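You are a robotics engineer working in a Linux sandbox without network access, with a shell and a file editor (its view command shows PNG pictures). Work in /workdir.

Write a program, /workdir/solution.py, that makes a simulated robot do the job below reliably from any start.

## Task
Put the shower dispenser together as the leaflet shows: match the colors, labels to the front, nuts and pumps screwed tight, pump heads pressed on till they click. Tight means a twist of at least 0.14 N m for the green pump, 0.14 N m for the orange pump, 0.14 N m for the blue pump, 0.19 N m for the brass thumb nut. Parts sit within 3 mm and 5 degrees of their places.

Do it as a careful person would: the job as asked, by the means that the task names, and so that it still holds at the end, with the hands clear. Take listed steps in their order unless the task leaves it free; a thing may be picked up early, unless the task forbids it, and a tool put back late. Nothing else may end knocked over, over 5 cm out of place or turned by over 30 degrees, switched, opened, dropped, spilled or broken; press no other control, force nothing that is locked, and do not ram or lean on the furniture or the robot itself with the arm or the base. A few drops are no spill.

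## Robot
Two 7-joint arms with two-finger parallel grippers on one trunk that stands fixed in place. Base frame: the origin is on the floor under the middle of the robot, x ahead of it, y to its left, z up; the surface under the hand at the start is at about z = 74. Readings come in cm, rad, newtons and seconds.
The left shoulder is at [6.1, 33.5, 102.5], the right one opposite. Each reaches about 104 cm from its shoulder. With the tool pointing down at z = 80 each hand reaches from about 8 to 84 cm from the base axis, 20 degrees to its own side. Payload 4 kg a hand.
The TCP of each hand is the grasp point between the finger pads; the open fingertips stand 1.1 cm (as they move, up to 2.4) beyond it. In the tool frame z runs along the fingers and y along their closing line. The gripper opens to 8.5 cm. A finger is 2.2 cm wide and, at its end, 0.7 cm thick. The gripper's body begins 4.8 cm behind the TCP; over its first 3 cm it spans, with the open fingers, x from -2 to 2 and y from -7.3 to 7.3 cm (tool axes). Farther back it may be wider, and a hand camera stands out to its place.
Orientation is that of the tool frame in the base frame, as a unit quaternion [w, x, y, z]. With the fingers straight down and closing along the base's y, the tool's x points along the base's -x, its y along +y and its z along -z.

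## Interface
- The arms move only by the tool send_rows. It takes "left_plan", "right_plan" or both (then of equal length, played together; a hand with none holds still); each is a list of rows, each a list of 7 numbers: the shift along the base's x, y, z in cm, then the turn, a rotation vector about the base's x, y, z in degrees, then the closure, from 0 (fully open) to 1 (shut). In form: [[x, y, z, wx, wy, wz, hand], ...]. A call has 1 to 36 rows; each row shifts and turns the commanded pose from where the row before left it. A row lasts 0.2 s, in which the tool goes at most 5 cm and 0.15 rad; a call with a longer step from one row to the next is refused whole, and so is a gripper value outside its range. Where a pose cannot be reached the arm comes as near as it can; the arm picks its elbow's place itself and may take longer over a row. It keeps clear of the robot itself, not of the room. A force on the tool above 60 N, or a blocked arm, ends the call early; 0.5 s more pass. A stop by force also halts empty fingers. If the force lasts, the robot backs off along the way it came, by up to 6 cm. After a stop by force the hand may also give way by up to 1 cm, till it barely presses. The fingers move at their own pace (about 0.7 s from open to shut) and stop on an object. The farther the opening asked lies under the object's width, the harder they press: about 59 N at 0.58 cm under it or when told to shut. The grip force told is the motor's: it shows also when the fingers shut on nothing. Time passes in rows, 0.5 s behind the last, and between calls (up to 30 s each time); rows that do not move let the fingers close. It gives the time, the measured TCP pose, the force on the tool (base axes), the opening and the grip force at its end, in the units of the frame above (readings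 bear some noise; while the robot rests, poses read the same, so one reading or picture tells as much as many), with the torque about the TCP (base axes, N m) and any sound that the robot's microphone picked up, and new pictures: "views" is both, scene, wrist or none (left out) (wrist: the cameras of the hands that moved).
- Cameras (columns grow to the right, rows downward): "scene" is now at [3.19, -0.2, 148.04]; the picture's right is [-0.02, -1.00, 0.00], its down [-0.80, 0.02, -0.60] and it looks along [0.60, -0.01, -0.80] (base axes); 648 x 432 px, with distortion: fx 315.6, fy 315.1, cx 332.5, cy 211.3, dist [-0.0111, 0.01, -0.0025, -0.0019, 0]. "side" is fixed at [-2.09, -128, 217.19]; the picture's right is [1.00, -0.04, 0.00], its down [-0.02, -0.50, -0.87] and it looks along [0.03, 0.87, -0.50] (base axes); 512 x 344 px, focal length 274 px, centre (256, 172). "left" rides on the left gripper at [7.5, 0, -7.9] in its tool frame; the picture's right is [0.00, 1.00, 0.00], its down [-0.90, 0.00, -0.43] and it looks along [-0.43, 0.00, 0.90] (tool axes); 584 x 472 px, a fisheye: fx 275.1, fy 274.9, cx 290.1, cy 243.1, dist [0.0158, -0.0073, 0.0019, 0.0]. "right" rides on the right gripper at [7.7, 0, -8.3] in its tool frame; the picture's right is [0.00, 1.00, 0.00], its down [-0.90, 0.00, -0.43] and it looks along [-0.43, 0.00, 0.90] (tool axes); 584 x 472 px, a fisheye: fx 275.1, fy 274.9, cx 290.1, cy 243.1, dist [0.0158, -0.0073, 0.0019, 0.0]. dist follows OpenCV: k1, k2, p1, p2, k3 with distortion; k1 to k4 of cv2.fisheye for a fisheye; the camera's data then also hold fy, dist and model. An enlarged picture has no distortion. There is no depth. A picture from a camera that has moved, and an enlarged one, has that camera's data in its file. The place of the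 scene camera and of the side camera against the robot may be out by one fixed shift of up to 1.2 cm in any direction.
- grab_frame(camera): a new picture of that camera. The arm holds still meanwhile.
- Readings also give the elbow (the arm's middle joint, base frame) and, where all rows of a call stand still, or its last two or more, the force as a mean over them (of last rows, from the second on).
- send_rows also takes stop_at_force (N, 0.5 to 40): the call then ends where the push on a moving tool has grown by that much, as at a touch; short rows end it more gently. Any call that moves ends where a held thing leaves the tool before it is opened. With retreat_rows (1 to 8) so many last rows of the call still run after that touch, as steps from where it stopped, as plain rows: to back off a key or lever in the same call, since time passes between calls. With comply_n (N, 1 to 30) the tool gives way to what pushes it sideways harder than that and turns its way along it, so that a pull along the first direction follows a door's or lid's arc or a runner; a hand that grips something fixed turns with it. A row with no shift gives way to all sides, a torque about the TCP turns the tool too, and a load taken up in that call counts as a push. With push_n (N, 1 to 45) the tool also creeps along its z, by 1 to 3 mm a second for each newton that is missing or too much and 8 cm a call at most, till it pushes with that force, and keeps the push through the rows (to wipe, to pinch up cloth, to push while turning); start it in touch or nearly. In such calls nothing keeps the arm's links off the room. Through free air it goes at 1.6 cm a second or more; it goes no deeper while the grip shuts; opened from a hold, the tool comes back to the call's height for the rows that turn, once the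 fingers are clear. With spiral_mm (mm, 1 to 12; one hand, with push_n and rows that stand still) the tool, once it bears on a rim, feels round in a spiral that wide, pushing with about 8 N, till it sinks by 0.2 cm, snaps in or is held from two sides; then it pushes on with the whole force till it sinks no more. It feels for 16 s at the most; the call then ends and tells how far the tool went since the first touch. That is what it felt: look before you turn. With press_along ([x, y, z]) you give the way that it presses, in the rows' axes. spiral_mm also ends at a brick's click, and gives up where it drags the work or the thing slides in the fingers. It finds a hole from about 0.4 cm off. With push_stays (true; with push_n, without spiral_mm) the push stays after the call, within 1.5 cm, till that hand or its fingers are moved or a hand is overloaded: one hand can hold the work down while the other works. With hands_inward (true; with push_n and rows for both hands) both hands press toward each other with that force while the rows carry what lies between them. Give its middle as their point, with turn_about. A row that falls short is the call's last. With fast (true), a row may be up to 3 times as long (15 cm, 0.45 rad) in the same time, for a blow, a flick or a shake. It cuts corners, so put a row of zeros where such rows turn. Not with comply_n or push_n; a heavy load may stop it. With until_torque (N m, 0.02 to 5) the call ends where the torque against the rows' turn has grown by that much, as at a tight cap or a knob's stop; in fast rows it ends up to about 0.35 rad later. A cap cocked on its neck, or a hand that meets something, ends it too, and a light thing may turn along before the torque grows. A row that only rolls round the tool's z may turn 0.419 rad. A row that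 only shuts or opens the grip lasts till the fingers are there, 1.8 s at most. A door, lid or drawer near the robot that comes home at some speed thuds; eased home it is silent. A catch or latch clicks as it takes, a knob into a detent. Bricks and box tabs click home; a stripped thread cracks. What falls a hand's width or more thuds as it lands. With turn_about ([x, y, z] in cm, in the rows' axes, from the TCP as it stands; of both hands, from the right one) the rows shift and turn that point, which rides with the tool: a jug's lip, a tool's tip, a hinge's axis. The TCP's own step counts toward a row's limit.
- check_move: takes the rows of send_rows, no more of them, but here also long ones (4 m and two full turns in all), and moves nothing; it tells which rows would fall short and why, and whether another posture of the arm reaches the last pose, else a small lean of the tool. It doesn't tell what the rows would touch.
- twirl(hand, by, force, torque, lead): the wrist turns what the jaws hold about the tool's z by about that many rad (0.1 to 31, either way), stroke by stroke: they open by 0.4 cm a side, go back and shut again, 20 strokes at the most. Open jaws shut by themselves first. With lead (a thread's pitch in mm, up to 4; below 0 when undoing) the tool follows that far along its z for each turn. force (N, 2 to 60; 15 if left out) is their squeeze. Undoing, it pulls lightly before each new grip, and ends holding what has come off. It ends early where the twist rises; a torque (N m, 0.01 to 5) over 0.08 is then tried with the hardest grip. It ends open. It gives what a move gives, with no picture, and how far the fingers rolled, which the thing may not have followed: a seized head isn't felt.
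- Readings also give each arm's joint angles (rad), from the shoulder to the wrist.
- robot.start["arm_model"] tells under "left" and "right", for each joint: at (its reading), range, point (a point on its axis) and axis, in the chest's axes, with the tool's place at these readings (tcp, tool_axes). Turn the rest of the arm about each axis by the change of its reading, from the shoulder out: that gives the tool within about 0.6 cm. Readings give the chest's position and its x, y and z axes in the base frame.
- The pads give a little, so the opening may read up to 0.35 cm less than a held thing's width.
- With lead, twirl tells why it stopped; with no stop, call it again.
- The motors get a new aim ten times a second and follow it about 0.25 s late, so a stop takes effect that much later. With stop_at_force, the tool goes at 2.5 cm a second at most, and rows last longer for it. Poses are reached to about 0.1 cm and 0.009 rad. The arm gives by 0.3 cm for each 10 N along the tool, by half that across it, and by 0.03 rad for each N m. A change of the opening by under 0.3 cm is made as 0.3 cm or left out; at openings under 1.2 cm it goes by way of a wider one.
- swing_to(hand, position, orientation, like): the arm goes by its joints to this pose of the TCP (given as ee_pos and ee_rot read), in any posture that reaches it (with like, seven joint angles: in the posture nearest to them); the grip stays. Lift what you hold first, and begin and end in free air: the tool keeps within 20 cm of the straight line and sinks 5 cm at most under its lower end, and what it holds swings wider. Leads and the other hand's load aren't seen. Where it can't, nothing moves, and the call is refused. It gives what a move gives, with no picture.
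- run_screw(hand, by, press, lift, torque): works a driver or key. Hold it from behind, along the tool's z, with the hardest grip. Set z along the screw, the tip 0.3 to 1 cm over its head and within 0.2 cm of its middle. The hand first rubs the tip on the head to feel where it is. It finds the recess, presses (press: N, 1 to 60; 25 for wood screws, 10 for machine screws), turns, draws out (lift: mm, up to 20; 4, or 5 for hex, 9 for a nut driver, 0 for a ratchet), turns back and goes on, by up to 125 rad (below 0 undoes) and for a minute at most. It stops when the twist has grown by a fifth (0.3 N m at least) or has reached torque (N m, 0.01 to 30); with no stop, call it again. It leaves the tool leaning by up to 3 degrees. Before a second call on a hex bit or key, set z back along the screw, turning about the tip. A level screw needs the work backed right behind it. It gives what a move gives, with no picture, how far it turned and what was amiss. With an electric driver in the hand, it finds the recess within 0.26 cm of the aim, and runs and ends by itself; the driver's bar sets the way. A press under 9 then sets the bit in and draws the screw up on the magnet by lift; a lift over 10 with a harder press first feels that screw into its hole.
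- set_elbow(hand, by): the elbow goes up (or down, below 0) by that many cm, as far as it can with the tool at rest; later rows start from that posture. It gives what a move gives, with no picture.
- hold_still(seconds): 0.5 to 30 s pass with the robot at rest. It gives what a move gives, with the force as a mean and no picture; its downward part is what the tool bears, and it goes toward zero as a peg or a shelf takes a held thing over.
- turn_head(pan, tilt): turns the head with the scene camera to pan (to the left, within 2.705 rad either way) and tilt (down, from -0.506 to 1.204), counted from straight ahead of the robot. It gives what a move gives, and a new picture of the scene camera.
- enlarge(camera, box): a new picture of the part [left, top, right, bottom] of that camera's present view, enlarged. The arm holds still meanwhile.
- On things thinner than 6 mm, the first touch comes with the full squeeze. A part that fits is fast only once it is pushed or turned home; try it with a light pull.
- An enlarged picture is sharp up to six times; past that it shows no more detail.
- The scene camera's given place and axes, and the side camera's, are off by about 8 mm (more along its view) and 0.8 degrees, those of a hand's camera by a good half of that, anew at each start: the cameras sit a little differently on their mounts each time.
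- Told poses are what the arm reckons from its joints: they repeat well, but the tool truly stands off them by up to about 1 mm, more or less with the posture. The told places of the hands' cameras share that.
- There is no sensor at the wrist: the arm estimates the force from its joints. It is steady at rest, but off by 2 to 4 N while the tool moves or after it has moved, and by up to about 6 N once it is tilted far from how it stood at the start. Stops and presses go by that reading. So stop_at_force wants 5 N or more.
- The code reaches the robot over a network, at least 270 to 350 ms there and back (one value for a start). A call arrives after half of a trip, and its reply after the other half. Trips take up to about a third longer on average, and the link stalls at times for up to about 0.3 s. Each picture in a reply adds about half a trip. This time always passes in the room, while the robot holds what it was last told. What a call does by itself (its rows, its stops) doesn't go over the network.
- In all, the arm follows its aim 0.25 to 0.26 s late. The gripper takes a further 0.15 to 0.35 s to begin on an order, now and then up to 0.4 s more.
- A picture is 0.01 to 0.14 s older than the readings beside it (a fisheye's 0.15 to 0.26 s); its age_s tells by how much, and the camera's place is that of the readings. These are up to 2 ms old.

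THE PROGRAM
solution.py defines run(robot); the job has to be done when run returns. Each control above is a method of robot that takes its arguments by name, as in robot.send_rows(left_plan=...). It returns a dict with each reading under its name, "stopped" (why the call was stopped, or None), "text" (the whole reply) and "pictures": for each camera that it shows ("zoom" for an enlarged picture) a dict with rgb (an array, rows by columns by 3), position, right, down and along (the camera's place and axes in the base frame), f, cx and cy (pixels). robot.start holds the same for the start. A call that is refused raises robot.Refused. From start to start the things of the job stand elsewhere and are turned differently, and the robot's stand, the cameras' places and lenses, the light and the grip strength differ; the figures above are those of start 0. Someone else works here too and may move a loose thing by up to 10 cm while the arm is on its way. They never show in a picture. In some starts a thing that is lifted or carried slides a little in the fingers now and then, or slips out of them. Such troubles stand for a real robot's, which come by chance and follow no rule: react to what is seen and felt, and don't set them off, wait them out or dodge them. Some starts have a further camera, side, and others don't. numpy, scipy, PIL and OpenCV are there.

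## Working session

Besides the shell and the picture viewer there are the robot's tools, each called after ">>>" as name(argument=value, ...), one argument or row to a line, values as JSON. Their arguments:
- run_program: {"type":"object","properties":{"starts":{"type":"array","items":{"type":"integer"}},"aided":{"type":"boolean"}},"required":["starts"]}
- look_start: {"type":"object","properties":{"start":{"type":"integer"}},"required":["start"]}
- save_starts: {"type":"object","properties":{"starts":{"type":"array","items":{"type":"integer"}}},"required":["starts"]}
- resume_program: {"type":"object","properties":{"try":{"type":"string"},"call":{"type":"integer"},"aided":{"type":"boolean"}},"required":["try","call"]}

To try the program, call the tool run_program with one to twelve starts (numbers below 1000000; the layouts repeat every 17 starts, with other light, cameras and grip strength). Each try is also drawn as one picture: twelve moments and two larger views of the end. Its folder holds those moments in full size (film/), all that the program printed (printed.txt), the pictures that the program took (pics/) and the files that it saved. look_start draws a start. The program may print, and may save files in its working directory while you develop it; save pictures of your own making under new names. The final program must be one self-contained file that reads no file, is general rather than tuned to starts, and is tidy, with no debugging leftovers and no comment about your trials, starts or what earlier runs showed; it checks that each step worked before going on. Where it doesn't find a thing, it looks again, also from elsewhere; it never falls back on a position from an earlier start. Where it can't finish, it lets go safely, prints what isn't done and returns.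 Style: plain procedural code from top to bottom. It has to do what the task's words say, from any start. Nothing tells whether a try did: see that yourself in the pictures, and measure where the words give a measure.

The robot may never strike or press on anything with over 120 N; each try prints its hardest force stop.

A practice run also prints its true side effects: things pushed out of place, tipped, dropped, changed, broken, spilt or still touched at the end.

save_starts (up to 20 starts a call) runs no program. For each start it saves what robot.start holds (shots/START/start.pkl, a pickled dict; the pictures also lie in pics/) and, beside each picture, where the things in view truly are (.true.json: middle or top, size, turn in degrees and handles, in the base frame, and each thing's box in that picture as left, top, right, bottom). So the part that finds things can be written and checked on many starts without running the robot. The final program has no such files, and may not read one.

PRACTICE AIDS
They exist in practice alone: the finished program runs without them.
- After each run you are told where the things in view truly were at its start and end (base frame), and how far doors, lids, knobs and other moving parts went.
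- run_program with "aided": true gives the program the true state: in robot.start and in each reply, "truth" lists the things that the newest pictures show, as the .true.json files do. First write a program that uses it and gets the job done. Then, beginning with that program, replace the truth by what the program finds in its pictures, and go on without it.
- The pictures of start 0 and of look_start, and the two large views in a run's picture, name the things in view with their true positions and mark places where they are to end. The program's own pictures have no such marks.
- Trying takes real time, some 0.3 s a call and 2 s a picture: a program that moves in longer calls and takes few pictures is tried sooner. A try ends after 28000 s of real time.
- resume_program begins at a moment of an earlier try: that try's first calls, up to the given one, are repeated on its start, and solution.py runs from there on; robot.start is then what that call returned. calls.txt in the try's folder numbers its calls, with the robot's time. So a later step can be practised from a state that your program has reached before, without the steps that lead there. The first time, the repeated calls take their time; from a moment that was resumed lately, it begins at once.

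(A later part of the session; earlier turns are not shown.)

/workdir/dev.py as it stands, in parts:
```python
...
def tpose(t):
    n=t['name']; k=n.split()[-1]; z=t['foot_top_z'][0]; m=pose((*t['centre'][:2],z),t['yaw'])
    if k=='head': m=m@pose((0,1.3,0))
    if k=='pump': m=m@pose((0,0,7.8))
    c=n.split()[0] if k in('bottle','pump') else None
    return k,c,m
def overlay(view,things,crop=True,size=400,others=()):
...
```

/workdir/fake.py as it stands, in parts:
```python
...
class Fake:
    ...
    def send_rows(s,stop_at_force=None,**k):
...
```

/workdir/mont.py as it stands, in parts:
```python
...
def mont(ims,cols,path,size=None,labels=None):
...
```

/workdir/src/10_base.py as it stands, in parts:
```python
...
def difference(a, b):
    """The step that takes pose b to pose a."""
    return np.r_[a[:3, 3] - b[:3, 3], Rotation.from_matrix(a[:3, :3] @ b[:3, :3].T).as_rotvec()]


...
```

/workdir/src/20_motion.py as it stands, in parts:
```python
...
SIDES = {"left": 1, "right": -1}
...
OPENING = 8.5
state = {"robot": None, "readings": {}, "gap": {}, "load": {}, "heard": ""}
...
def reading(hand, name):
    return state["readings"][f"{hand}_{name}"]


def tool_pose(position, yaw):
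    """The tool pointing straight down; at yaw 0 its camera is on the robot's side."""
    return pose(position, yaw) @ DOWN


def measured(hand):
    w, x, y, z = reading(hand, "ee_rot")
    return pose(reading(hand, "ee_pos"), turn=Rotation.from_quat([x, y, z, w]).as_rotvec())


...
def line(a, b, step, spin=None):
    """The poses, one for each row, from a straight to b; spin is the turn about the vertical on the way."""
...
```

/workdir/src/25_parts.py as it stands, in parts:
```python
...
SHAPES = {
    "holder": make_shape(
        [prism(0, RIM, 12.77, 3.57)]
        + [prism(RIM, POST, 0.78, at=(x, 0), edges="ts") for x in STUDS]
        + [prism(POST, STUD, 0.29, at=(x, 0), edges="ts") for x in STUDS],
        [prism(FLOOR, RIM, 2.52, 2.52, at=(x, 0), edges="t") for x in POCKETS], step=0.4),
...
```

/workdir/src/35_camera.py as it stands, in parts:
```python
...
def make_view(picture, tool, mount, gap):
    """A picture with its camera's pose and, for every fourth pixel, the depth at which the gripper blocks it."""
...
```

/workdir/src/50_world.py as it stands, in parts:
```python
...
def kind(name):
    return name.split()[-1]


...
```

```bash
cd /workdir/runs; grep -E "send_rows" 010_start30/log.txt | tail -8 | cut -c1-250;  sed -n 1,25p 010_start30/calls.txt | cut -c1-300; echo; grep -n -E "send_rows" 010_start17/log.txt | sed -n 8,16p | cut -c1-250; cat 010_start30/pics/000_scene.json | head -c 600
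```

```text
  39 send_rows r {'n': 10, 'sum': [-16.38, -23.29, -0.03, -0.07, -0.15, -0.0]} t 111.4 real 8 p [44.95, -38.04, 108.03] yaw -138.9 lean 0.2 F [-0.2, -0.2, -1.7] Tz 0.05 gap 8.52 0.1 j7 -0.0  
  40 send_rows l {'n': 35, 'sum': [14.01, -13.94, 0.07, 0.06, -0.04, -235.02]} t 119.2 real 15 p [59.12, 23.84, 107.97] yaw 25.2 lean 0.2 F [0.5, 0.5, 0.2] Tz 0.04 gap 8.52 0.1 j7 2.52  
  42 send_rows l {'n': 23, 'sum': [2.88, -11.84, 0.03, 0.09, 0.08, 144.82]} t 125.1 real 13 p [61.89, 12.11, 107.93] yaw 169.9 lean 0.3 F [-1.3, 1.2, 0.9] Tz -0.04 gap 8.52 0.0 j7 -0.05  
  44 send_rows l {'n': 16, 'sum': [-1.89, 21.89, 0.07, 0.2, -0.24, 90.1]} t 129.5 real 9 p [59.92, 33.89, 108.12] yaw -100.0 lean 0.2 F [-1.3, -0.9, 1.4] Tz 0.1 gap 8.52 0.0 j7 -1.09  
  46 send_rows l {'n': 7, 'sum': [-14.92, 4.11, -0.12, -0.16, 0.01, 0.0]} t 132.2 real 5 p [45.05, 38.06, 107.92] yaw -100.0 lean 0.2 F [-0.4, -0.7, -0.1] Tz -0.02 gap 8.52 0.0 j7 -1.04  
  47 send_rows r {'n': 19, 'sum': [14.04, 14.02, -0.02, 0.07, -0.12, 113.89]} t 136.8 real 11 p [59.06, -23.94, 107.98] yaw -25.1 lean 0.2 F [0.8, -0.2, -0.5] Tz 0.02 gap 8.52 0.2 j7 1.98  
  49 send_rows r {'n': 23, 'sum': [2.94, 11.94, 0.02, -0.02, 0.17, -144.93]} t 142.0 real 11 p [61.6, -14.51, 108.05] yaw -142.3 lean 0.3 F [-0.4, -0.6, -0.5] Tz -0.05 gap 8.52 0.0 j7 -0.07  
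  50 send_rows r {'n': 10, 'sum': [-16.6, -23.49, -0.05, -0.25, 0.03, -0.0]} t 144.8 real 6 p [44.96, -38.05, 107.98] yaw -142.2 lean 0.3 F [0.0, 0.9, -1.1] Tz 0.11 gap 8.52 0.0 j7 -0.07  
1 2.5 s send_rows
2 6.1 s send_rows
3 9.1 s send_rows
4 9.4 s enlarge
5 15.1 s send_rows
6 15.4 s enlarge
7 21.2 s send_rows
8 21.6 s enlarge
9 27.1 s send_rows
10 27.4 s enlarge
11 31.6 s send_rows
12 31.9 s enlarge
13 34.2 s send_rows
14 36.7 s send_rows
15 37.1 s enlarge
16 42.0 s send_rows
17 44.8 s send_rows
18 52.6 s send_rows
19 52.9 s enlarge
20 58.5 s send_rows
21 58.8 s enlarge
22 62.9 s send_rows
23 63.2 s enlarge
24 65.6 s send_rows
25 70.2 s send_rows

15:  13 send_rows l {'n': 7, 'sum': [-14.96, 4.01, 0.01, -0.13, 0.34, 0.0]} t 36.2 real 6 p [44.92, 37.92, 107.94] yaw -100.0 lean 0.3 F [1.4, 1.2, 0.7] Tz 0.15 gap 8.53 0.0 j7 -1.2  
16:  14 send_rows r {'n': 10, 'sum': [14.06, 13.96, -0.06, -0.02, -0.11, 50.05]} t 39.1 real 5 p [59.02, -24.02, 107.94] yaw -25.2 lean 0.2 F [-2.0, -0.9, -0.6] Tz -0.1 gap 8.53 0.0 j7 2.31  
19:  16 send_rows r {'n': 23, 'sum': [2.98, 12.02, 0.06, 0.08, 0.09, -144.82]} t 45.4 real 13 p [62.02, -12.02, 107.98] yaw -169.9 lean 0.3 F [-2.3, -1.2, -0.5] Tz -0.15 gap 8.53 0.2 j7 -0.21  
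22:  18 send_rows r {'n': 23, 'sum': [-3.02, -11.98, 0.02, 0.05, -0.19, 144.9]} t 51.8 real 14 p [59.03, -24.04, 108.01] yaw -25.2 lean 0.2 F [-0.8, -0.3, -2.0] Tz -0.24 gap 8.53 0.0 j7 2.31  
24:  20 send_rows r {'n': 23, 'sum': [2.97, 12.04, -0.01, -0.02, 0.17, -144.82]} t 57.8 real 13 p [61.98, -12.0, 107.95] yaw -169.6 lean 0.4 F [-2.0, 0.3, -0.6] Tz -0.1 gap 8.53 0.0 j7 -0.2  
26:  22 send_rows r {'n': 16, 'sum': [-1.98, -22.0, 0.05, -0.3, 0.12, -90.44]} t 62.4 real 10 p [60.08, -34.03, 108.01] yaw 99.7 lean 0.3 F [1.4, -0.3, -0.8] Tz 0.02 gap 8.53 0.1 j7 -1.3  
44:  24 send_rows r {'n': 7, 'sum': [-15.08, -3.97, -0.01, -0.06, -0.25, -0.0]} t 80.9 real 37 p [44.94, -37.99, 108.0] yaw 99.8 lean 0.3 F [0.1, -1.7, 1.8] Tz 0.01 gap 8.53 0.0 j7 -1.22  
45:  25 send_rows l {'n': 14, 'sum': [24.97, -32.36, -10.97, 0.84, -3.81, -76.7]} t 84.7 real 10 p [69.95, 5.63, 96.99] yaw -176.8 lean 4.1 F [-0.8, 0.8, 0.2] Tz -0.06 gap 8.53 0.1 j7 -0.46  
49:  27 send_rows l {'n': 13, 'sum': [-24.95, 32.37, 11.01, 1.73, 3.72, 0.0]} t 88.9 real 9 p [44.98, 38.06, 108.0] yaw -177.0 lean 0.0 F [2.2, -0.4, -1.4] Tz -0.05 gap 8.53 0.1 j7 0.09  
{"position": [-9.91, -154.58, 176.95], "right": [0.9856, -0.1689, 0.0], "down": [-0.0248, -0.1447, -0.9892], "along": [0.1671, 0.975, -0.1468], "f": 274.3, "cx": 332.5, "cy": 211.3, "fy": 273.8, "dist": [-0.0111, 0.01, -0.0025, -0.0019, 0], "model": "radial", "age_s": 0.079}
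```

View /workdir/runs/010_start30/film.png

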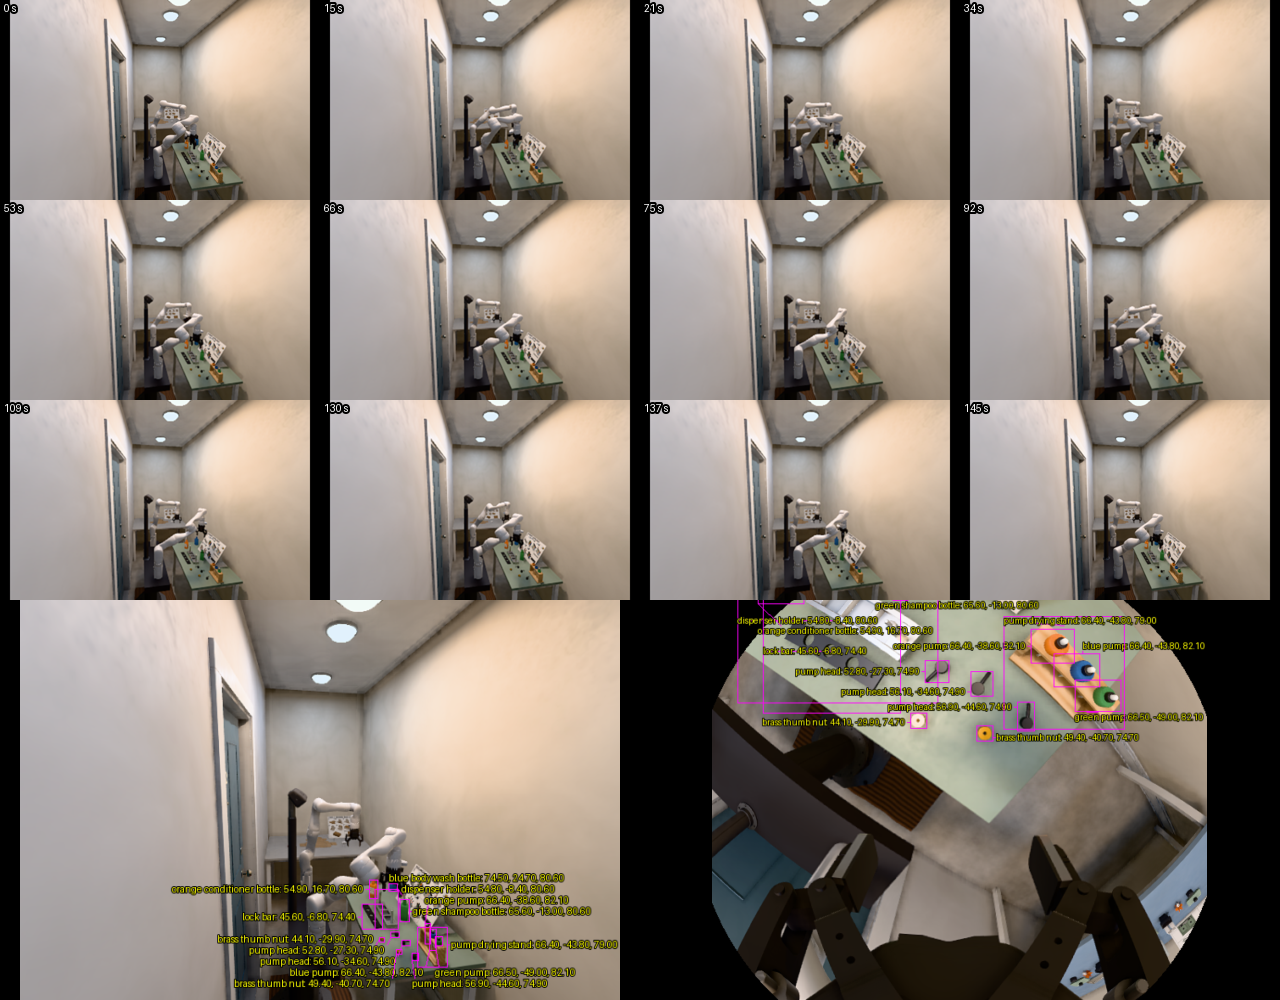

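```bash
cd /workdir; cat > t5.py <<'EOF'
def run(robot):
    state.update(robot=robot, readings=robot.start, gap=dict.fromkeys(SIDES, OPENING))
    print([k for k in robot.start])
    for h in SIDES: print(h, reading(h,'joint angles'), reading(h,'elbow'), reading(h,'ee_pos'))
    a=measured('right'); b=tool_pose((62,-12,108),-170)
    poses=[a]+line(a,b,4.4,-145.0)
    rows=[[*map(float,s[:3]),*map(float,np.degrees(s[3:])),0.0] for s in (difference(y,x) for x,y in zip(poses,poses[1:]))]
    r=robot.check_move(right_plan=rows); print(r['text'])
    r=robot.send_rows(right_plan=rows); print(r['text'])
EOF
cat src/10_base.py src/20_motion.py t5.py > solution.py; ls runs/010_start30
```

```text
calls.txt
film
film.png
log.txt
meta.pkl
pics
printed.txt
solution.py
```

>>> resume_program(
  try="010_start30",
  call=14,
)

```text
start 30: the program ran to its end; ended at 41 s after 2 calls; force stops 0; side effects: none; picture: runs/011_start30/film.png
truly, at the start (base frame, cm): dispenser holder middle [54.8, -8.4, 80.6], turned -93.0 degrees; green shampoo bottle middle [65.6, -13.0, 80.6], turned 58.0 degrees; orange conditioner bottle middle [54.9, 16.7, 80.6], turned -44.0 degrees; blue body wash bottle middle [74.5, 24.7, 80.6], turned 97.0 degrees; lock bar middle [45.6, -6.8, 74.4], turned -89.0 degrees; green pump middle [66.5, -49.0, 82.1], turned -89.0 degrees; pump head middle [52.8, -27.3, 74.9], turned -99.0 degrees; orange pump middle [66.4, -38.6, 82.1], turned -89.0 degrees; pump head middle [56.1, -34.6, 74.9], turned 94.0 degrees; blue pump middle [66.4, -43.8, 82.1], turned -89.0 degrees; pump head middle [56.9, -44.6, 74.9], turned 125.0 degrees; brass thumb nut middle [44.1, -29.9, 74.7], turned -58.0 degrees; brass thumb nut middle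 [49.4, -40.7, 74.7], turned -116.0 degrees; pump drying stand middle [66.4, -43.8, 79.0], turned -89.0 degrees
truly, at the end (base frame, cm): dispenser holder middle [54.8, -8.4, 80.6], turned -93.0 degrees; green shampoo bottle middle [65.6, -13.0, 80.6], turned 58.0 degrees; orange conditioner bottle middle [54.9, 16.7, 80.6], turned -44.0 degrees; blue body wash bottle middle [74.5, 24.7, 80.6], turned 97.0 degrees; lock bar middle [45.6, -6.8, 74.4], turned -89.0 degrees; green pump middle [66.5, -49.0, 82.1], turned -89.0 degrees; pump head middle [52.8, -27.3, 74.9], turned -99.0 degrees; orange pump middle [66.4, -38.6, 82.1], turned -89.0 degrees; pump head middle [56.1, -34.6, 74.9], turned 94.0 degrees; blue pump middle [66.4, -43.8, 82.1], turned -89.0 degrees; pump head middle [56.9, -44.6, 74.9], turned 125.0 degrees; brass thumb nut middle [44.1, -29.9, 74.7], turned -58.0 degrees; brass thumb nut middle [49.4, -40.7, 74.7], turned -116.0 degrees; shower dispenser leaflet middle [80.4, -10.0, 87.3], turned -90.0 degrees; pump drying stand middle [66.4, -43.8, 79.0], turned -89.0 degrees
['stopped', 'text', 'time', 'left_ee_pos', 'left_ee_rot', 'left_ft_force', 'left_mean force', 'left_torque', 'left_finger_gap', 'left_grasp_force', 'left_joint angles', 'left_elbow', 'right_ee_pos', 'right_ee_rot', 'right_ft_force', 'right_mean force', 'right_torque', 'right_finger_gap', 'right_grasp_force', 'right_joint angles', 'right_elbow', "right joints allow a turn about the tool's z of", 'chest position', 'chest axes', 'pictures', 'arm_model']
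left [0.41, 0.218, 0.682, 1.545, -0.133, 1.428, -1.117] [15.0, 29.81, 143.51] [45.04, 37.99, 107.99]
right [2.775, -0.81, 1.824, 1.016, 0.801, 1.778, 2.077] [34.51, -42.51, 131.91] [59.03, -23.95, 108.0]
right hand would fall short: row 17, 18, 19, 20 (row 17: joint 1 at its end (1 is at the shoulder); short by 0.8 cm and 0.122 rad; another posture of the arm reaches the last pose)
time: 41.3
left_ee_pos: [45.03, 37.97, 107.99]
left_ee_rot: [-0.002, 0.766, 0.643, 0.002]
left_ft_force: [-1.6, 0.0, 1.3]
left_torque: [-0.08, -0.37, 0.07]
left_finger_gap: 8.52
left_grasp_force: 0.1
left_joint angles: [0.41, 0.218, 0.682, 1.545, -0.133, 1.428, -1.117]
left_elbow: [15.0, 29.81, 143.51]
right_ee_pos: [61.47, -14.53, 108.05]
right_ee_rot: [-0.002, 0.944, 0.329, 0.001]
right_ft_force: [-0.5, -0.9, 0.6]
right_torque: [0.14, -0.04, 0.03]
right_finger_gap: 8.52
right_grasp_force: 0.1
right_joint angles: [3.063, -0.942, 1.728, 0.752, 1.016, 1.916, -0.054]
right_elbow: [39.7, -34.4, 127.69]
right hand out of reach, approached as far as the arm can: row 17 (row 17: joint 1 at its end (1 is at the shoulder); short by 0.8 cm and 0.122 rad)
right joints allow a turn about the tool's z of: [2.967, -3.142]
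chest position: [0.0, 0.0, 102.46]
chest axes: [[1.0, 0.0, 0.0], [0.0, 1.0, 0.0], [0.0, 0.0, 1.0]]
```

```bash
cd /workdir; python3 - <<'EOF'
import pickle,glob,numpy as np
for s in sorted(glob.glob('shots/*/start.pkl'),key=lambda p:int(p.split('/')[1])):
    d=pickle.load(open(s,'rb'))
    print(s.split('/')[1],d['left_joint angles'],d['right_joint angles'],d['left_ee_pos'][2],d['right_ee_pos'][2])
m=d['arm_model']
for h in m:
    print(h); 
    for k,v in m[h].items(): print('  ',k,np.round(v,3).tolist())
EOF
```

```text
0 [0.131, 0.398, -0.586, 1.426, 0.22, 1.384, 2.421] [-0.616, 0.346, -1.299, 1.511, 0.332, 1.536, 2.463] 104.77 110.48
1 [-0.028, 0.339, -0.712, 1.368, 0.22, 1.515, 2.473] [0.511, 0.454, 0.906, 1.531, -0.363, 1.332, -2.709] 109.73 101.5
2 [-0.007, 0.52, -0.618, 1.299, 0.297, 1.414, 2.546] [-0.672, 0.567, -1.306, 1.562, 0.55, 1.436, 2.473] 103.48 103.51
3 [0.091, 0.555, -0.527, 1.311, 0.276, 1.346, 2.529] [-0.618, 0.607, -1.388, 1.438, 0.595, 1.574, 2.414] 100.64 106.95
4 [0.442, 0.417, -0.26, 1.119, 0.106, 1.618, 2.464] [-0.628, 0.579, -1.267, 1.574, 0.559, 1.403, 2.454] 111.62 102.21
5 [0.227, 0.349, -0.435, 1.3, 0.145, 1.522, 2.496] [-0.689, 0.518, -1.34, 1.428, 0.504, 1.581, 2.531] 109.73 109.09
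6 [0.241, 0.361, -0.428, 1.323, 0.147, 1.489, 2.487] [-0.876, 0.548, -1.515, 1.504, 0.548, 1.599, 2.529] 108.51 108.97
7 [-0.086, 0.3, -0.686, 1.51, 0.19, 1.4, 2.529] [-0.494, 0.543, -1.194, 1.388, 0.501, 1.539, 2.48] 106.62 107.22
8 [0.166, 0.328, -0.459, 1.407, 0.145, 1.442, 2.52] [-0.792, 0.557, -1.414, 1.557, 0.55, 1.499, 2.503] 107.48 105.69
9 [0.36, 0.426, -0.353, 1.335, 0.145, 1.405, 2.435] [0.602, 0.452, 1.155, 1.381, -0.412, 1.567, -2.625] 104.83 108.78
10 [0.113, 0.377, -0.562, 1.482, 0.204, 1.34, 2.452] [-0.653, 0.593, -1.293, 1.602, 0.579, 1.389, 2.438] 103.76 101.44
11 [0.012, 0.586, -0.703, 1.258, 0.372, 1.422, 2.457] [-0.45, 0.559, -1.089, 1.517, 0.501, 1.367, 2.466] 102.43 101.54
12 [-0.031, 0.578, -0.714, 1.323, 0.372, 1.374, 2.468] [-0.707, 0.546, -1.375, 1.457, 0.534, 1.567, 2.499] 101.09 108.03
13 [0.693, 0.311, -0.087, 1.487, 0.028, 1.346, 2.36] [0.768, 0.398, 1.422, 1.527, -0.394, 1.553, -2.492] 104.61 109.27
14 [0.063, 0.347, -0.597, 1.45, 0.195, 1.403, 2.478] [-0.511, 0.293, -1.131, 1.494, 0.265, 1.52, 2.525] 106.1 110.58
15 [0.087, 0.309, -0.525, 1.391, 0.15, 1.484, 2.532] [-0.723, 0.555, -1.398, 1.471, 0.546, 1.564, 2.491] 109.05 107.77
16 [0.213, 0.356, -0.461, 1.302, 0.155, 1.518, 2.485] [-0.356, 0.524, -0.986, 1.433, 0.435, 1.415, 2.508] 109.51 103.68
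left
   at [0.212, 0.357, -0.461, 1.302, 0.156, 1.518, 2.485]
   range [[-3.054, 3.054], [-2.199, 2.199], [-3.054, 3.054], [0.035, 2.531], [-3.054, 3.054], [-2.042, 2.042], [-3.054, 3.054]]
   point [[6.0, 33.0, -12.84], [6.11, 33.53, 0.0], [13.43, 32.6, 19.71], [20.23, 30.55, 39.53], [36.34, 17.34, 38.53], [44.71, 10.88, 37.98], [44.7, 10.85, 21.23]]
   axis [[0.0, 0.0, -1.0], [0.211, 0.978, 0.0], [0.341, -0.074, 0.937], [0.596, 0.788, -0.155], [0.791, -0.61, -0.052], [0.61, 0.792, -0.0], [0.0, -0.0, -1.0]]Traceback (most recent call last):
  File "<stdin>", line 8, in <module>
    return _wrapfunc(a, 'round', decimals=decimals, out=out)
    return _wrapit(obj, method, *args, **kwds)
    result = getattr(arr, method)(*args, **kwds)
numpy._core._exceptions._UFuncOutputCastingError: Cannot cast ufunc 'multiply' output from dtype('float64') to dtype('bool') with casting rule 'same_kind'
```

```bash
cd /workdir/runs; for s in 17 18 25; do echo == $s; cat 010_start$s/printed.txt | cut -c1-100; done; grep -n -B9 -A2 "TROUBLE the bar slipped" 010_start17/log.txt | cut -c1-330; echo; grep -v SURVEY 010_start18/log.txt | sed -n '/INSTALL/,$p' | head -40 | cut -c1-300
```

```text
== 17
Trying again: the holder is not where it should be.
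Trying again: the bar slipped out of the left hand.
Trying again: the holder is not where it should be.
Trying again: the holder is not where it should be.
Not done: bar, first nut, second nut, green pump, orange pump, blue pump, green head, orange head, b
== 18
Trying again: the holder is not where it should be.
Trying again: the green bottle slipped out of the left hand.
Trying again: could not find the green bottle.
Trying again: could not find the green bottle.
Not done: green bottle, orange bottle, blue bottle, bar, first nut, second nut, green pump, orange p
== 25
Trying again: the holder is not where it should be.
Trying again: the holder is not where it should be.
Trying again: the holder is not where it should be.
Trying again: the holder is not where it should be.
Not done: bar, first nut, second nut, green pump, orange pump, blue pump, green head, orange head, b
180-PLAN bar left pitch 0.0 (0, 0)
181-  113 send_rows r {'n': 7, 'sum': [-15.0, -3.99, -0.01, 0.01, -0.16, -0.0]} t 319.7 real 11 p [45.03, -38.03, 107.93] yaw 100.2 lean 0.2 F [-0.8, 0.5, 0.8] Tz -0.41 gap 8.53 0.1 j7 -1.2  
182-  114 send_rows l {'n': 23, 'sum': [-0.15, -10.51, -15.58, -0.09, 0.15, -146.35]} t 325.8 real 10 p [44.85, 27.41, 92.38] yaw 113.6 lean 0.2 F [0.7, -0.9, -0.6] Tz 0.09 gap 6.01 0.1 j7 0.94  
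183-  115 send_rows l {'stop_at_force': 10, 'n': 6, 'sum': [0.04, 0.06, -13.26, -0.14, -0.21, 0.26]} t 332.4 real 12 p [44.88, 27.46, 79.12] yaw 114.1 lean 0.2 F [-0.3, 1.9, 0.2] Tz 0.16 gap 6.01 0.0 j7 0.87  
184-  look 116 take
185-FIT take bar share [0.97] moved [0.03, -0.02, 0.01] err [0.03, 0.05, 0.01] yaw -0.4 lean 0.0/0
186-  117 send_rows l {'stop_at_force': 8, 'n': 3, 'sum': [0.05, -0.01, -2.7, -0.18, -0.05, -0.45]} t 335.4 real 5 p [44.94, 27.43, 76.5] yaw 113.5 lean 0.4 F [0.6, -0.5, 0.4] Tz 0.01 gap 6.01 0.1 j7 0.86  
187-  118 send_rows l {'n': 1, 'sum': [0.0, 0.0, 0.0, 0.0, 0.0, 0.0]} t 337.6 real 5 p [44.87, 27.46, 76.48] yaw 113.5 lean 0.2 F [-0.6, -0.5, -0.1] Tz 0.02 gap 4.4 47.9 j7 0.86  
188-  119 send_rows l {'n': 14, 'sum': [13.37, -23.42, 16.0, 0.14, 0.01, -20.14]} t 339.3 real 5 p [44.9, 27.48, 88.63] yaw 113.5 lean 0.4 F [-0.8, 0.1, -0.1] Tz -0.03 gap 0.0 6.2 j7 0.92 STOP stopped in row 4 (left hand): the held thing left the tool; the commanded pose is now the measured one 
189:TROUBLE the bar slipped out of the left hand
190-  120 send_rows l {'n': 1, 'sum': [0.0, 0.0, 0.0, 0.0, 0.0, 0.0]} t 340.8 real 3 p [44.92, 27.47, 88.64] yaw 113.5 lean 0.3 F [-0.5, 0.1, -0.1] Tz -0.02 gap 1.4 0.0 j7 0.92  
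191-  121 send_rows l {'n': 8, 'sum': [0.08, 10.53, 19.36, 0.32, 0.07, 0.0]} t 343.2 real 4 p [44.98, 38.04, 108.04] yaw 113.5 lean 0.2 F [-0.6, 0.1, 0.6] Tz 0.0 gap 1.4 0.1 j7 1.26  

INSTALL green bottle
PLAN green bottle left pitch 0.0 (0, 0)
  25 send_rows r {'n': 7, 'sum': [-15.08, -4.01, -0.01, 0.31, 0.19, 0.0]} t 86.6 real 35 p [44.99, -37.99, 107.98] yaw 100.1 lean 0.3 F [0.7, -1.1, 0.9] Tz 0.07 gap 8.52 0.0 j7 -1.11  
  26 send_rows l {'n': 11, 'sum': [18.81, -22.58, -15.49, 0.03, -0.25, -14.57]} t 90.1 real 9 p [63.77, 15.43, 92.43] yaw -114.4 lean 0.1 F [0.7, -0.5, 0.9] Tz -0.04 gap 6.65 0.1 j7 -1.2  
  27 send_rows l {'stop_at_force': 10, 'n': 3, 'sum': [0.08, 0.02, -1.19, -0.06, 0.1, -0.15]} t 91.8 real 4 p [63.9, 15.45, 91.22] yaw -114.4 lean 0.1 F [-0.4, 0.4, 0.5] Tz -0.1 gap 6.65 0.1 j7 -1.19  
  look 28 take
FIT take green bottle share [0.62] moved [0.02, -0.07, -0.02] err [0.06, 0.08, -0.02] yaw 1.8 lean 0.0/0
  29 send_rows l {'stop_at_force': 8, 'n': 7, 'sum': [-0.03, -0.07, -8.1, -0.06, 0.11, -0.77]} t 96.7 real 11 p [63.83, 15.43, 83.14] yaw -115.3 lean 0.2 F [-0.2, -0.6, 0.9] Tz 0.02 gap 6.65 0.0 j7 -1.15  
  30 send_rows l {'n': 1, 'sum': [0.0, 0.0, 0.0, 0.0, 0.0, 0.0]} t 98.7 real 7 p [63.84, 15.43, 83.19] yaw -115.3 lean 0.2 F [-0.4, -0.6, 3.2] Tz 0.04 gap 4.85 51.9 j7 -1.15  
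  31 send_rows l {'n': 13, 'sum': [-4.06, -15.28, 15.92, -0.13, 0.1, -48.29]} t 102.2 real 14 p [59.82, 0.11, 99.06] yaw -163.7 lean 0.4 F [-1.1, 1.6, -0.8] Tz 0.02 gap 4.85 51.6 j7 -0.71  
  32 send_rows l {'stop_at_force': 10, 'n': 3, 'sum': [-0.04, 0.04, -0.49, -0.06, -0.35, 0.06]} t 103.6 real 5 p [59.73, 0.22, 98.55] yaw -163.6 lean 0.2 F [-0.3, 0.5, 0.6] Tz 0.01 gap 4.85 51.6 j7 -0.71  
  look 33 set_down
LOAD green bottle share [0.73, 0.38, 0.74, 0.75, 0.28, 0.68, 0.71, 0.32, 0.61] moved [-0.2, -0.01, 0.38, -0.15, -1.2, 0.1] err [-0.13, 0.08, -0.38] yaw 1.3 lean 1.0/0
FIT set_down holder share [0.41] moved [0.02, 0.02, 0.0] err [0.05, 0.02, -0.07] yaw 0.5 lean 0.0/0
  34 send_rows l {'stop_at_force': 8, 'n': 14, 'sum': [0.08, -0.08, -11.79, 0.45, -0.88, 0.15]} t 110.9 real 22 p [59.81, 0.12, 86.74] yaw -163.6 lean 1.1 F [2.4, -0.9, 0.5] Tz -0.1 gap 4.85 51.4 j7 -0.67  
  35 send_rows l {'stop_at_force': 7, 'n': 10, 'sum': [-0.0, 0.02, -3.38, 0.1, -0.12, 0.15]} t 113.1 real 10 p [59.77, 0.1, 85.71] yaw -163.4 lean 0.9 F [0.6, -1.2, -0.2] Tz 0.01 gap 4.85 52.0 j7 -0.67 STOP stopped in row 6 (left hand): the force on the tool changed by as much as was asked; the comm
  36 send_rows l {'n': 10, 'sum': [0.04, 0.04, 13.25, 0.12, -0.24, 0.03]} t 115.9 real 11 p [59.93, 0.22, 98.95] yaw -163.0 lean 1.4 F [0.4, -0.4, 0.3] Tz 0.02 gap 4.85 52.1 j7 -0.72  
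  look 37 set_down
LOAD green bottle share [0.78] moved [-0.01, -0.0, -0.01, -0.07, -0.08, 0.11] err [0.05, 0.15, -0.27] yaw 0.8 lean 0.2/1
FIT set_down holder share [0.39] moved [0.0, 0.0, 0.0] err [0.05, 0.02, -0.07] yaw 0.5 lean 0.0/0
TROUBLE the holder is not where it should be
  38 send_rows l {'n': 10, 'sum': [3.98, 15.13, 0.54, 0.07, 0.21, 48.02]} t 119.5 real 13 p [63.89, 15.3, 99.52] yaw -115.1 lean 1.2 F [0.2, -0.6, -1.6] Tz -0.07 gap 4.85 51.1 j7 -1.24  
  39 send_rows l {'stop_at_force': 10, 'n': 4, 'sum': [0.02, 0.05, -7.02, 0.05, -0.16, 0.11]} t 123.6 real 16 p [63.9, 15.36, 92.45] yaw -115.2 lean 1.3 F [0.2, 1.0, 0.3] Tz -0.06 gap 4.85 51.5 j7 -1.2  
  40 send_rows l {'stop_at_force': 7, 'n': 15, 'sum': [0.01, -0.01, -9.55, -0.01, -0.06, 0.21]} t 128.7 real 20 p [63.94, 15.32, 83.25] yaw -114.7 lean 1.2 F [-1.6, -2.2, 4.9] Tz 0.01 gap 4.85 51.5 j7 -1.17  
  41 send_rows l {'n': 1, 'sum': [0.0, 0.0, 0.0, 0.0, 0.0, 0.0]} t 130.6 real 7 p [63.94, 15.31, 83.25] yaw -114.7 lean 1.2 F [-0.4, -2.6, -0.1] Tz 0.01 gap 6.6 0.0 j7 -1.17  
  42 send_rows l {'n': 8, 'sum': [0.0, 0.0, 8.0, 0.0, 0.0, 0.0]} t 133.1 real 6 p [63.89, 15.34, 90.98] yaw -114.7 lean 1.2 F [1.1, -0.9, -1.9] Tz -0.03 gap 6.6 0.0 j7 -1.2  
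  43 send_rows l {'n': 11, 'sum': [-18.89, 22.66, 17.02, -1.17, 0.34, -0.0]} t 136.2 real 8 p [44.99, 38.0, 107.9] yaw -114.7 lean 0.3 F [1.0, 0.2, 0.6] Tz 0.01 gap 6.6 0.1 j7 -0.87  
  44 send_rows l {'n': 33, 'sum': [14.01, -14.0, 0.1, 0.03, 0.12, -220.25]} t 144.1 real 18 p [59.13, 23.88, 107.87] yaw 25.1 lean 0.5 F [0.5, 1.2, -0.3] Tz -0.05 gap 8.48 0.1 j7 2.49  
  look 45 survey
  46 send_rows l {'n': 23, 'sum': [2.87, -11.88, 0.13, -0.03, -0.34, 144.93]} t 150.2 real 11 p [61.94, 12.06, 108.11] yaw 169.9 lean 0.3 F [0.3, -1.5, 0.8] Tz -0.01 gap 8.48 0.1 j7 -0.08  
  look 47 survey
  48 send_rows l {'n': 16, 'sum': [-1.94, 21.94, -0.11, -0.09, -0.21, 90.1]} t 154.8 real 10 p [59.91, 34.02, 107.95] yaw -100.1 lean 0.2 F [2.6, -1.7, 1.4] Tz -0.06 gap 8.48 0.0 j7 -1.11  
  look 49 survey
  50 send_rows l {'n': 7, 'sum': [-14.91, 3.98, 0.05, 0.18, 0.15, -0.0]} t 157.6 real 5 p [45.07, 38.0, 108.04] yaw -100.2 lean 0.4 F [0.5, -2.1, -0.9] Tz -0.11 gap 8.48 0.0 j7 -1.09  
  51 send_rows r {'n': 35, 'sum': [14.03, 14.01, 0.03, 0.12, 0.08, 234.86]} t 165.4 real 18 p [59.07, -23.94, 107.98] yaw -25.1 lean 0.3 F [-1.3, -1.2, -0.6] Tz -0.04 gap 8.52 0.1 j7 2.47  
  look 52 survey
  53 send_rows r {'n': 23, 'sum': [2.93, 11.94, 0.02, 0.1, -0.16, -144.93]} t 171.4 real 13 p [62.09, -11.96, 107.97] yaw -170.0 lean 0.0 F [-0.2, -1.9, -1.0] Tz 0.19 gap 8.52 0.0 j7 -0.09  
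  look 54 survey
  55 send_rows r {'n': 16, 'sum': [-2.09, -22.04, 0.03, 0.0, -0.0, -89.98]} t 176.0 real 9 p [59.97, -34.05, 108.03] yaw 100.1 lean 0.1 F [-0.5, 0.5, -0.9] Tz 0.01 gap 8.52 0.1 j7 -1.14  
  look 56 survey
```

```bash
cd /workdir/runs; grep -n -B8 -A2 "TROUBLE the green bottle slipped" 010_start18/log.txt | cut -c1-330; echo; grep -v SURVEY 010_start25/log.txt | sed -n '/INSTALL blue bottle/,/INSTALL bar/p' | cut -c1-230; cat ../mont.py; cat ../dev.py
```

```text
103-  57 send_rows r {'n': 7, 'sum': [-14.97, -3.95, -0.03, -0.09, 0.07, -0.0]} t 183.1 real 14 p [45.0, -38.01, 107.92] yaw 100.1 lean 0.3 F [0.3, 0.4, -0.1] Tz -0.19 gap 8.52 0.0 j7 -1.1  
104-  58 send_rows l {'n': 11, 'sum': [18.86, -22.51, -15.57, -0.41, 0.01, -13.05]} t 186.6 real 8 p [63.94, 15.5, 92.4] yaw -113.1 lean 0.3 F [-0.3, -0.9, 0.8] Tz -0.05 gap 6.6 0.0 j7 -1.2  
105-  59 send_rows l {'stop_at_force': 10, 'n': 3, 'sum': [-0.03, -0.01, -1.19, 0.03, -0.24, -0.18]} t 188.3 real 5 p [63.85, 15.51, 91.18] yaw -113.0 lean 0.3 F [-1.1, -0.6, -0.3] Tz 0.01 gap 6.6 0.1 j7 -1.2  
106-  look 60 take
107-FIT take green bottle share [0.59] moved [-0.0, -0.11, -0.01] err [0.01, 0.08, -0.04] yaw 2.4 lean 0.0/0
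108-  61 send_rows l {'stop_at_force': 8, 'n': 7, 'sum': [0.06, -0.13, -8.08, 0.13, 0.24, -0.58]} t 193.2 real 11 p [63.99, 15.36, 83.1] yaw -113.5 lean 0.3 F [0.9, 0.0, 0.7] Tz 0.0 gap 6.6 0.1 j7 -1.14  
109-  62 send_rows l {'n': 1, 'sum': [0.0, 0.0, 0.0, 0.0, 0.0, 0.0]} t 195.3 real 7 p [63.97, 15.37, 83.17] yaw -113.9 lean 0.3 F [0.2, 0.1, 0.9] Tz 0.02 gap 4.85 52.7 j7 -1.14  
110-  63 send_rows l {'n': 13, 'sum': [-4.21, -15.22, 15.95, -0.07, -0.23, -49.71]} t 197.1 real 6 p [63.84, 14.78, 99.11] yaw -115.8 lean 0.3 F [2.0, 0.5, 0.3] Tz -0.04 gap 1.33 2.0 j7 -1.21 STOP stopped in row 5 (left hand): the held thing left the tool; the commanded pose is now the measured one 
111:TROUBLE the green bottle slipped out of the left hand
112-  64 send_rows l {'n': 1, 'sum': [0.0, 0.0, 0.0, 0.0, 0.0, 0.0]} t 198.6 real 5 p [63.86, 14.76, 99.15] yaw -115.9 lean 0.3 F [1.6, 0.5, 0.3] Tz -0.07 gap 2.69 0.1 j7 -1.21  
113-  65 send_rows l {'n': 11, 'sum': [-18.86, 23.24, 8.85, -0.07, -0.32, -0.0]} t 201.7 real 7 p [44.93, 38.01, 107.97] yaw -115.9 lean 0.1 F [0.9, -0.3, 0.9] Tz -0.05 gap 2.69 0.1 j7 -0.83  

INSTALL blue bottle
  61 send_rows r {'n': 13, 'sum': [-6.2, -38.59, 11.04, 0.15, 0.04, -41.49]} t 185.6 real 9 p [45.02, -38.08, 107.97] yaw -61.6 lean 0.1 F [1.0, -1.1, -0.2] Tz -0.12 gap 8.51 0.0 j7 1.86  
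  62 send_rows l {'n': 33, 'sum': [32.2, 0.44, -10.96, -3.08, 0.87, 219.27]} t 193.6 real 19 p [77.14, 38.25, 96.84] yaw -45.7 lean 6.5 F [-0.8, 0.0, -0.5] Tz -0.09 gap 8.51 0.0 j7 -2.14  
  look 63 look_at_front
PLAN blue bottle left pitch 0.0 (0, 0)
  64 send_rows l {'n': 10, 'sum': [2.82, -5.27, -4.4, 5.55, -1.19, -49.56]} t 197.5 real 8 p [79.94, 33.02, 92.44] yaw -95.4 lean 8.0 F [1.3, 1.0, -0.7] Tz -0.04 gap 6.64 0.1 j7 -1.37  
  65 send_rows l {'stop_at_force': 10, 'n': 3, 'sum': [0.04, -0.04, -1.22, -0.05, 0.53, -0.27]} t 199.2 real 4 p [79.96, 32.97, 91.3] yaw -95.8 lean 7.5 F [0.0, 1.0, 0.1] Tz -0.2 gap 6.64 0.1 j7 -1.36  
  look 66 take
FIT take blue bottle share [0.74] moved [-0.03, -0.15, -0.02] err [-0.03, -0.17, -0.02] yaw -1.0 lean 0.0/0
  67 send_rows l {'stop_at_force': 8, 'n': 7, 'sum': [0.12, -0.14, -8.19, 0.24, 3.04, -1.15]} t 204.0 real 11 p [80.1, 32.84, 83.05] yaw -96.8 lean 4.3 F [-0.7, -0.6, -1.6] Tz 0.09 gap 6.64 0.0 j7 -1.35  
  68 send_rows l {'n': 1, 'sum': [0.0, 0.0, 0.0, 0.0, 0.0, 0.0]} t 206.2 real 7 p [80.09, 32.85, 83.13] yaw -96.8 lean 4.3 F [0.3, 0.5, 0.8] Tz 0.05 gap 4.93 57.7 j7 -1.35  
  69 send_rows l {'n': 31, 'sum': [-19.09, -40.26, 22.06, 13.57, -12.71, -167.02]} t 213.2 real 26 p [61.07, -7.39, 105.1] yaw 95.4 lean 7.7 F [-2.0, 0.0, -0.5] Tz 0.08 gap 4.88 56.9 j7 0.92  
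  70 send_rows l {'stop_at_force': 10, 'n': 4, 'sum': [0.51, -0.45, -6.47, 2.59, 3.34, -0.02]} t 217.1 real 12 p [61.52, -7.83, 98.61] yaw 95.5 lean 3.7 F [-0.5, 1.9, -1.6] Tz -0.08 gap 4.88 56.1 j7 0.92  
  look 71 set_down
LOAD blue bottle share [0.44, 0.5, 0.41, 0.46, 0.45, 0.41, 0.42, 0.44, 0.38] moved [1.27, 0.0, -0.11, -0.05, 9.17, 0.01] err [0.41, -1.43, 0.45] yaw -0.7 lean 11.9/6
FIT set_down holder share [0.62] moved [0.04, -0.02, -0.01] err [0.08, 0.08, 0.01] yaw 0.3 lean 0.0/0
  72 send_rows l {'stop_at_force': 8, 'n': 14, 'sum': [0.09, -0.2, -12.21, 9.16, 1.05, 0.51]} t 224.2 real 24 p [61.6, -8.04, 86.38] yaw 95.5 lean 7.2 F [-0.5, 0.9, 0.6] Tz -0.04 gap 4.88 56.7 j7 0.88  
  73 send_rows l {'stop_at_force': 7, 'n': 10, 'sum': [0.15, -0.1, -3.37, 0.74, 0.76, -0.02]} t 226.1 real 7 p [61.71, -8.05, 85.92] yaw 95.6 lean 7.5 F [-0.9, 1.1, 0.5] Tz -0.04 gap 4.88 55.7 j7 0.87 STOP stopped in row 5 (left h
  74 send_rows l {'n': 10, 'sum': [-0.73, 0.49, 12.6, -3.19, -3.89, -0.1]} t 228.9 real 11 p [60.95, -7.53, 98.45] yaw 95.7 lean 6.9 F [-0.5, 0.3, -0.6] Tz 0.05 gap 4.88 56.0 j7 0.88  
  look 75 set_down
LOAD blue bottle share [0.51, 0.35, 0.54, 0.51, 0.4, 0.53, 0.46, 0.36, 0.44] moved [-1.06, -0.03, -0.4, 0.08, -7.0, -0.12] err [0.62, 0.28, 0.87] yaw -0.3 lean 6.1/9
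FIT set_down holder share [0.63] moved [-0.02, 0.02, -0.01] err [0.06, 0.1, -0.0] yaw 0.6 lean 0.0/0
  76 send_rows l {'stop_at_force': 8, 'n': 14, 'sum': [1.11, -0.75, -12.52, -1.98, 5.74, -0.24]} t 236.1 real 24 p [62.02, -8.32, 85.95] yaw 95.7 lean 2.1 F [-1.3, 0.8, 1.2] Tz -0.09 gap 4.88 54.9 j7 0.9  
  77 send_rows l {'stop_at_force': 7, 'n': 10, 'sum': [0.04, 0.04, -3.42, 0.06, 0.32, -0.14]} t 237.8 real 5 p [62.08, -8.39, 85.91] yaw 95.2 lean 1.9 F [-0.1, 1.6, 0.3] Tz 0.1 gap 4.83 54.9 j7 0.91 STOP stopped in row 4 (left han
  78 send_rows l {'n': 10, 'sum': [-0.62, 0.55, 12.19, -2.67, -4.09, 0.34]} t 240.6 real 8 p [61.44, -7.75, 98.05] yaw 95.7 lean 3.4 F [0.2, 1.6, -0.7] Tz 0.02 gap 4.83 55.4 j7 0.89  
  look 79 set_down
LOAD blue bottle share [0.69, 0.36, 0.42, 0.71, 0.43, 0.48, 0.6, 0.46, 0.46] moved [-0.09, -0.01, 0.01, 0.04, -0.38, -0.08] err [0.41, -0.12, 0.73] yaw -0.2 lean 4.2/6
FIT set_down holder share [0.62] moved [0.02, -0.04, -0.0] err [0.08, 0.06, -0.01] yaw 0.3 lean 0.0/0
  80 send_rows l {'stop_at_force': 8, 'n': 14, 'sum': [0.78, -0.61, -12.12, 2.14, 3.66, -0.55]} t 247.7 real 26 p [62.18, -8.39, 85.92] yaw 95.1 lean 2.0 F [0.4, -0.2, 2.5] Tz 0.0 gap 4.83 54.8 j7 0.9  
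  81 send_rows l {'stop_at_force': 7, 'n': 10, 'sum': [0.04, 0.03, -3.39, -0.14, -0.0, -0.01]} t 249.5 real 8 p [62.32, -8.34, 85.87] yaw 95.1 lean 1.1 F [-0.3, 2.2, 0.2] Tz 0.09 gap 4.83 54.7 j7 0.91 STOP stopped in row 5 (left h
  82 send_rows l {'n': 10, 'sum': [-0.7, 0.43, 12.23, -2.26, -3.56, -0.0]} t 252.3 real 11 p [61.54, -7.9, 98.05] yaw 95.1 lean 3.3 F [1.6, 1.6, -0.7] Tz -0.1 gap 4.83 53.9 j7 0.89  
  look 83 set_down
LOAD blue bottle share [0.67, 0.43, 0.42, 0.65, 0.44, 0.48, 0.65, 0.44, 0.48] moved [0.03, 0.01, -0.13, 0.05, -0.31, -0.01] err [0.37, -0.12, 0.85] yaw 0.3 lean 4.0/5
FIT set_down holder share [0.57] moved [-0.01, 0.03, -0.0] err [0.07, 0.1, -0.01] yaw 0.3 lean 0.0/0
  84 send_rows l {'stop_at_force': 8, 'n': 14, 'sum': [0.33, -0.35, -12.25, 1.98, 3.53, 0.07]} t 259.4 real 25 p [61.9, -8.27, 85.8] yaw 95.2 lean 1.1 F [0.2, 2.2, 1.2] Tz -0.12 gap 4.83 54.3 j7 0.91  
  85 send_rows l {'stop_at_force': 7, 'n': 10, 'sum': [-0.03, 0.02, -3.4, 0.34, 0.38, -0.04]} t 262.1 real 12 p [61.9, -8.31, 83.95] yaw 95.2 lean 1.4 F [-0.5, -0.5, 1.2] Tz 0.0 gap 4.8 53.4 j7 0.9 STOP stopped in row 9 (left hand
DOWN blue bottle [-0.18, -0.08, 0.65]
  86 send_rows l {'n': 1, 'sum': [0.0, 0.0, 0.0, 0.0, 0.0, 0.0]} t 263.5 real 5 p [61.91, -8.31, 83.93] yaw 95.3 lean 2.0 F [-0.4, 0.8, 0.6] Tz 0.01 gap 6.56 0.0 j7 0.9  
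  87 send_rows l {'n': 8, 'sum': [-0.07, 0.05, 8.0, -1.2, -1.6, 0.0]} t 265.9 real 6 p [61.8, -8.19, 91.98] yaw 95.3 lean 1.1 F [0.0, 0.6, -1.9] Tz -0.27 gap 6.56 0.0 j7 0.89  
  look 88 look_at_seated
FIT look_at_seated blue bottle share [0.68] moved [0.07, 0.03, -0.7] err [-0.06, -0.03, -0.07] yaw -0.9 lean 0.3/0
  89 send_rows l {'n': 12, 'sum': [-9.42, -4.38, 5.02, 0.06, 1.03, -65.15]} t 269.9 real 9 p [52.34, -12.64, 96.95] yaw 30.0 lean 0.3 F [0.0, 0.7, 0.2] Tz -0.05 gap 8.51 0.1 j7 1.86  
  look 90 look_at_front
INSTALL bar
import cv2, numpy as np
def mont(ims,cols,path,size=None,labels=None):
    out=[]
    for k,i in enumerate(ims):
        i=np.ascontiguousarray(i)
        if i.ndim==2: i=np.dstack([i]*3)
        if size: i=cv2.resize(i,(size,int(size*i.shape[0]/i.shape[1])),interpolation=cv2.INTER_AREA if size<i.shape[1] else cv2.INTER_CUBIC)
        if labels: i=i.copy(); cv2.putText(i,str(labels[k]),(4,16),0,0.55,(255,0,255),2)
        out.append(i)
    H=max(i.shape[0] for i in out); W=max(i.shape[1] for i in out)
    out=[np.pad(i,((0,H-i.shape[0]),(0,W-i.shape[1]),(0,0))) for i in out]
    while len(out)%cols: out.append(np.zeros_like(out[0]))
    m=np.vstack([np.hstack(out[r:r+cols]) for r in range(0,len(out),cols)])
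    cv2.imwrite(path,m[...,::-1])
import pickle, glob, json, time, os
for f in sorted(glob.glob('/workdir/src/[1-6]*.py')): exec(compile(open(f).read(),f,'exec'))
from mont import mont
def rd_pose(st,h):
    w,x,y,z=st[h+'_ee_rot']; return pose(st[h+'_ee_pos'],turn=Rotation.from_quat([x,y,z,w]).as_rotvec())
def truth0(s):
    T={}
    for f in glob.glob(f'/workdir/shots/{s}/pics/*.true.json'):
        for t in json.load(open(f))['things']: T[(t['name'],tuple(t['centre']))]=t
    return list(T.values())
def tpose(t):
    n=t['name']; k=n.split()[-1]; z=t['foot_top_z'][0]; m=pose((*t['centre'][:2],z),t['yaw'])
    if k=='head': m=m@pose((0,1.3,0))
    if k=='pump': m=m@pose((0,0,7.8))
    c=n.split()[0] if k in('bottle','pump') else None
    return k,c,m
def overlay(view,things,crop=True,size=400,others=()):
    pts=[np.zeros((0,2))]
    for shape,place in things:
        P,T=edges_in_view(view,shape,place,others); pts.append(project(view,apply(place,P)))
    pts=np.vstack(pts); im=view['rgb']; o=np.zeros(2); zoom=1
    if crop and len(pts):
        c=(pts.min(0)+pts.max(0))/2; h=(pts.max(0)-pts.min(0)).max()/2+8
        o=c-h; zoom=size/(2*h)
        im=cv2.warpAffine(im,np.array([[zoom,0,-o[0]*zoom],[0,zoom,-o[1]*zoom]]),(size,size),flags=cv2.INTER_CUBIC)
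    else: im=im.copy()
    for u in (pts-o)*zoom: cv2.circle(im,(int(u[0]*16),int(u[1]*16)),18,(255,0,0) ,-1,cv2.LINE_AA,4)
    return im
```

```bash
cd /workdir; cat >> dev.py <<'EOF'
def load_run(run):
    """views of a development run by call number"""
    out={}
    for m in pickle.load(open(f'/workdir/runs/{run}/meta.pkl','rb')):
        out[m['n']]=m; m['run']=run
    return out
def mview(m):
    rgb=cv2.imread(f"/workdir/runs/{m['run']}/pics/{m['n']+m.get('off',1):03d}_zoom.png")[...,::-1].copy()
    return make_view(dict(rgb=rgb,cx=m['centre'][0],cy=m['centre'][1],f=m['f']),m['tool'],m['mount'],m['gap'])
def tname(t):
    k=t['name'].split()[-1]
    return (t['name'].split()[0]+' '+k) if k in('bottle','pump') else k
EOF
python3 - <<'EOF'
exec(open('dev.py').read())
R=load_run('010_start25'); R17=load_run('010_start17'); R18=load_run('010_start18')
print([(n,m['tag']) for n,m in R17.items() if m['tag']=='set_down'])
ims=[];lab=[]
for m in [R[71],R[79],[m for m in R.values() if m['job']=='bar' and m['tag']=='set_down'][0],R18[33]]:
    v=mview(m); T=[(SHAPES[tpose(t)[0]],tpose(t)[2]) for t in m['truth'] if tpose(t)[0]=='holder']
    L=m['load']; held=(SHAPES[kind(L['name'])],m['tool']@L['inside'])
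    ims.append(overlay(v,T+[held],crop=False,others=[held]+[(SHAPES[kind(k)],p) for k,p in m['things'].items() if k not in('holder',L['name'])])); lab.append(m['n'])
mont(ims,2,'pics/a1.png',labels=lab)
print(R[71]['truth'][0])
EOF
```

```text
[(35, 'set_down'), (39, 'set_down'), (43, 'set_down'), (47, 'set_down'), (63, 'set_down'), (78, 'set_down'), (93, 'set_down'), (143, 'set_down'), (171, 'set_down')][ WARN:0@0.228] global loadsave.cpp:275 findDecoder imread_('/workdir/runs/010_start25/pics/072_zoom.png'): can't open/read file: check file path/integrity
Traceback (most recent call last):
  File "<stdin>", line 6, in <module>
  File "<string>", line 36, in mview
TypeError: 'NoneType' object is not subscriptable
```

View /workdir/pics/a1.png

```text
The path /workdir/pics/a1.png does not exist. Please provide a valid path.
```

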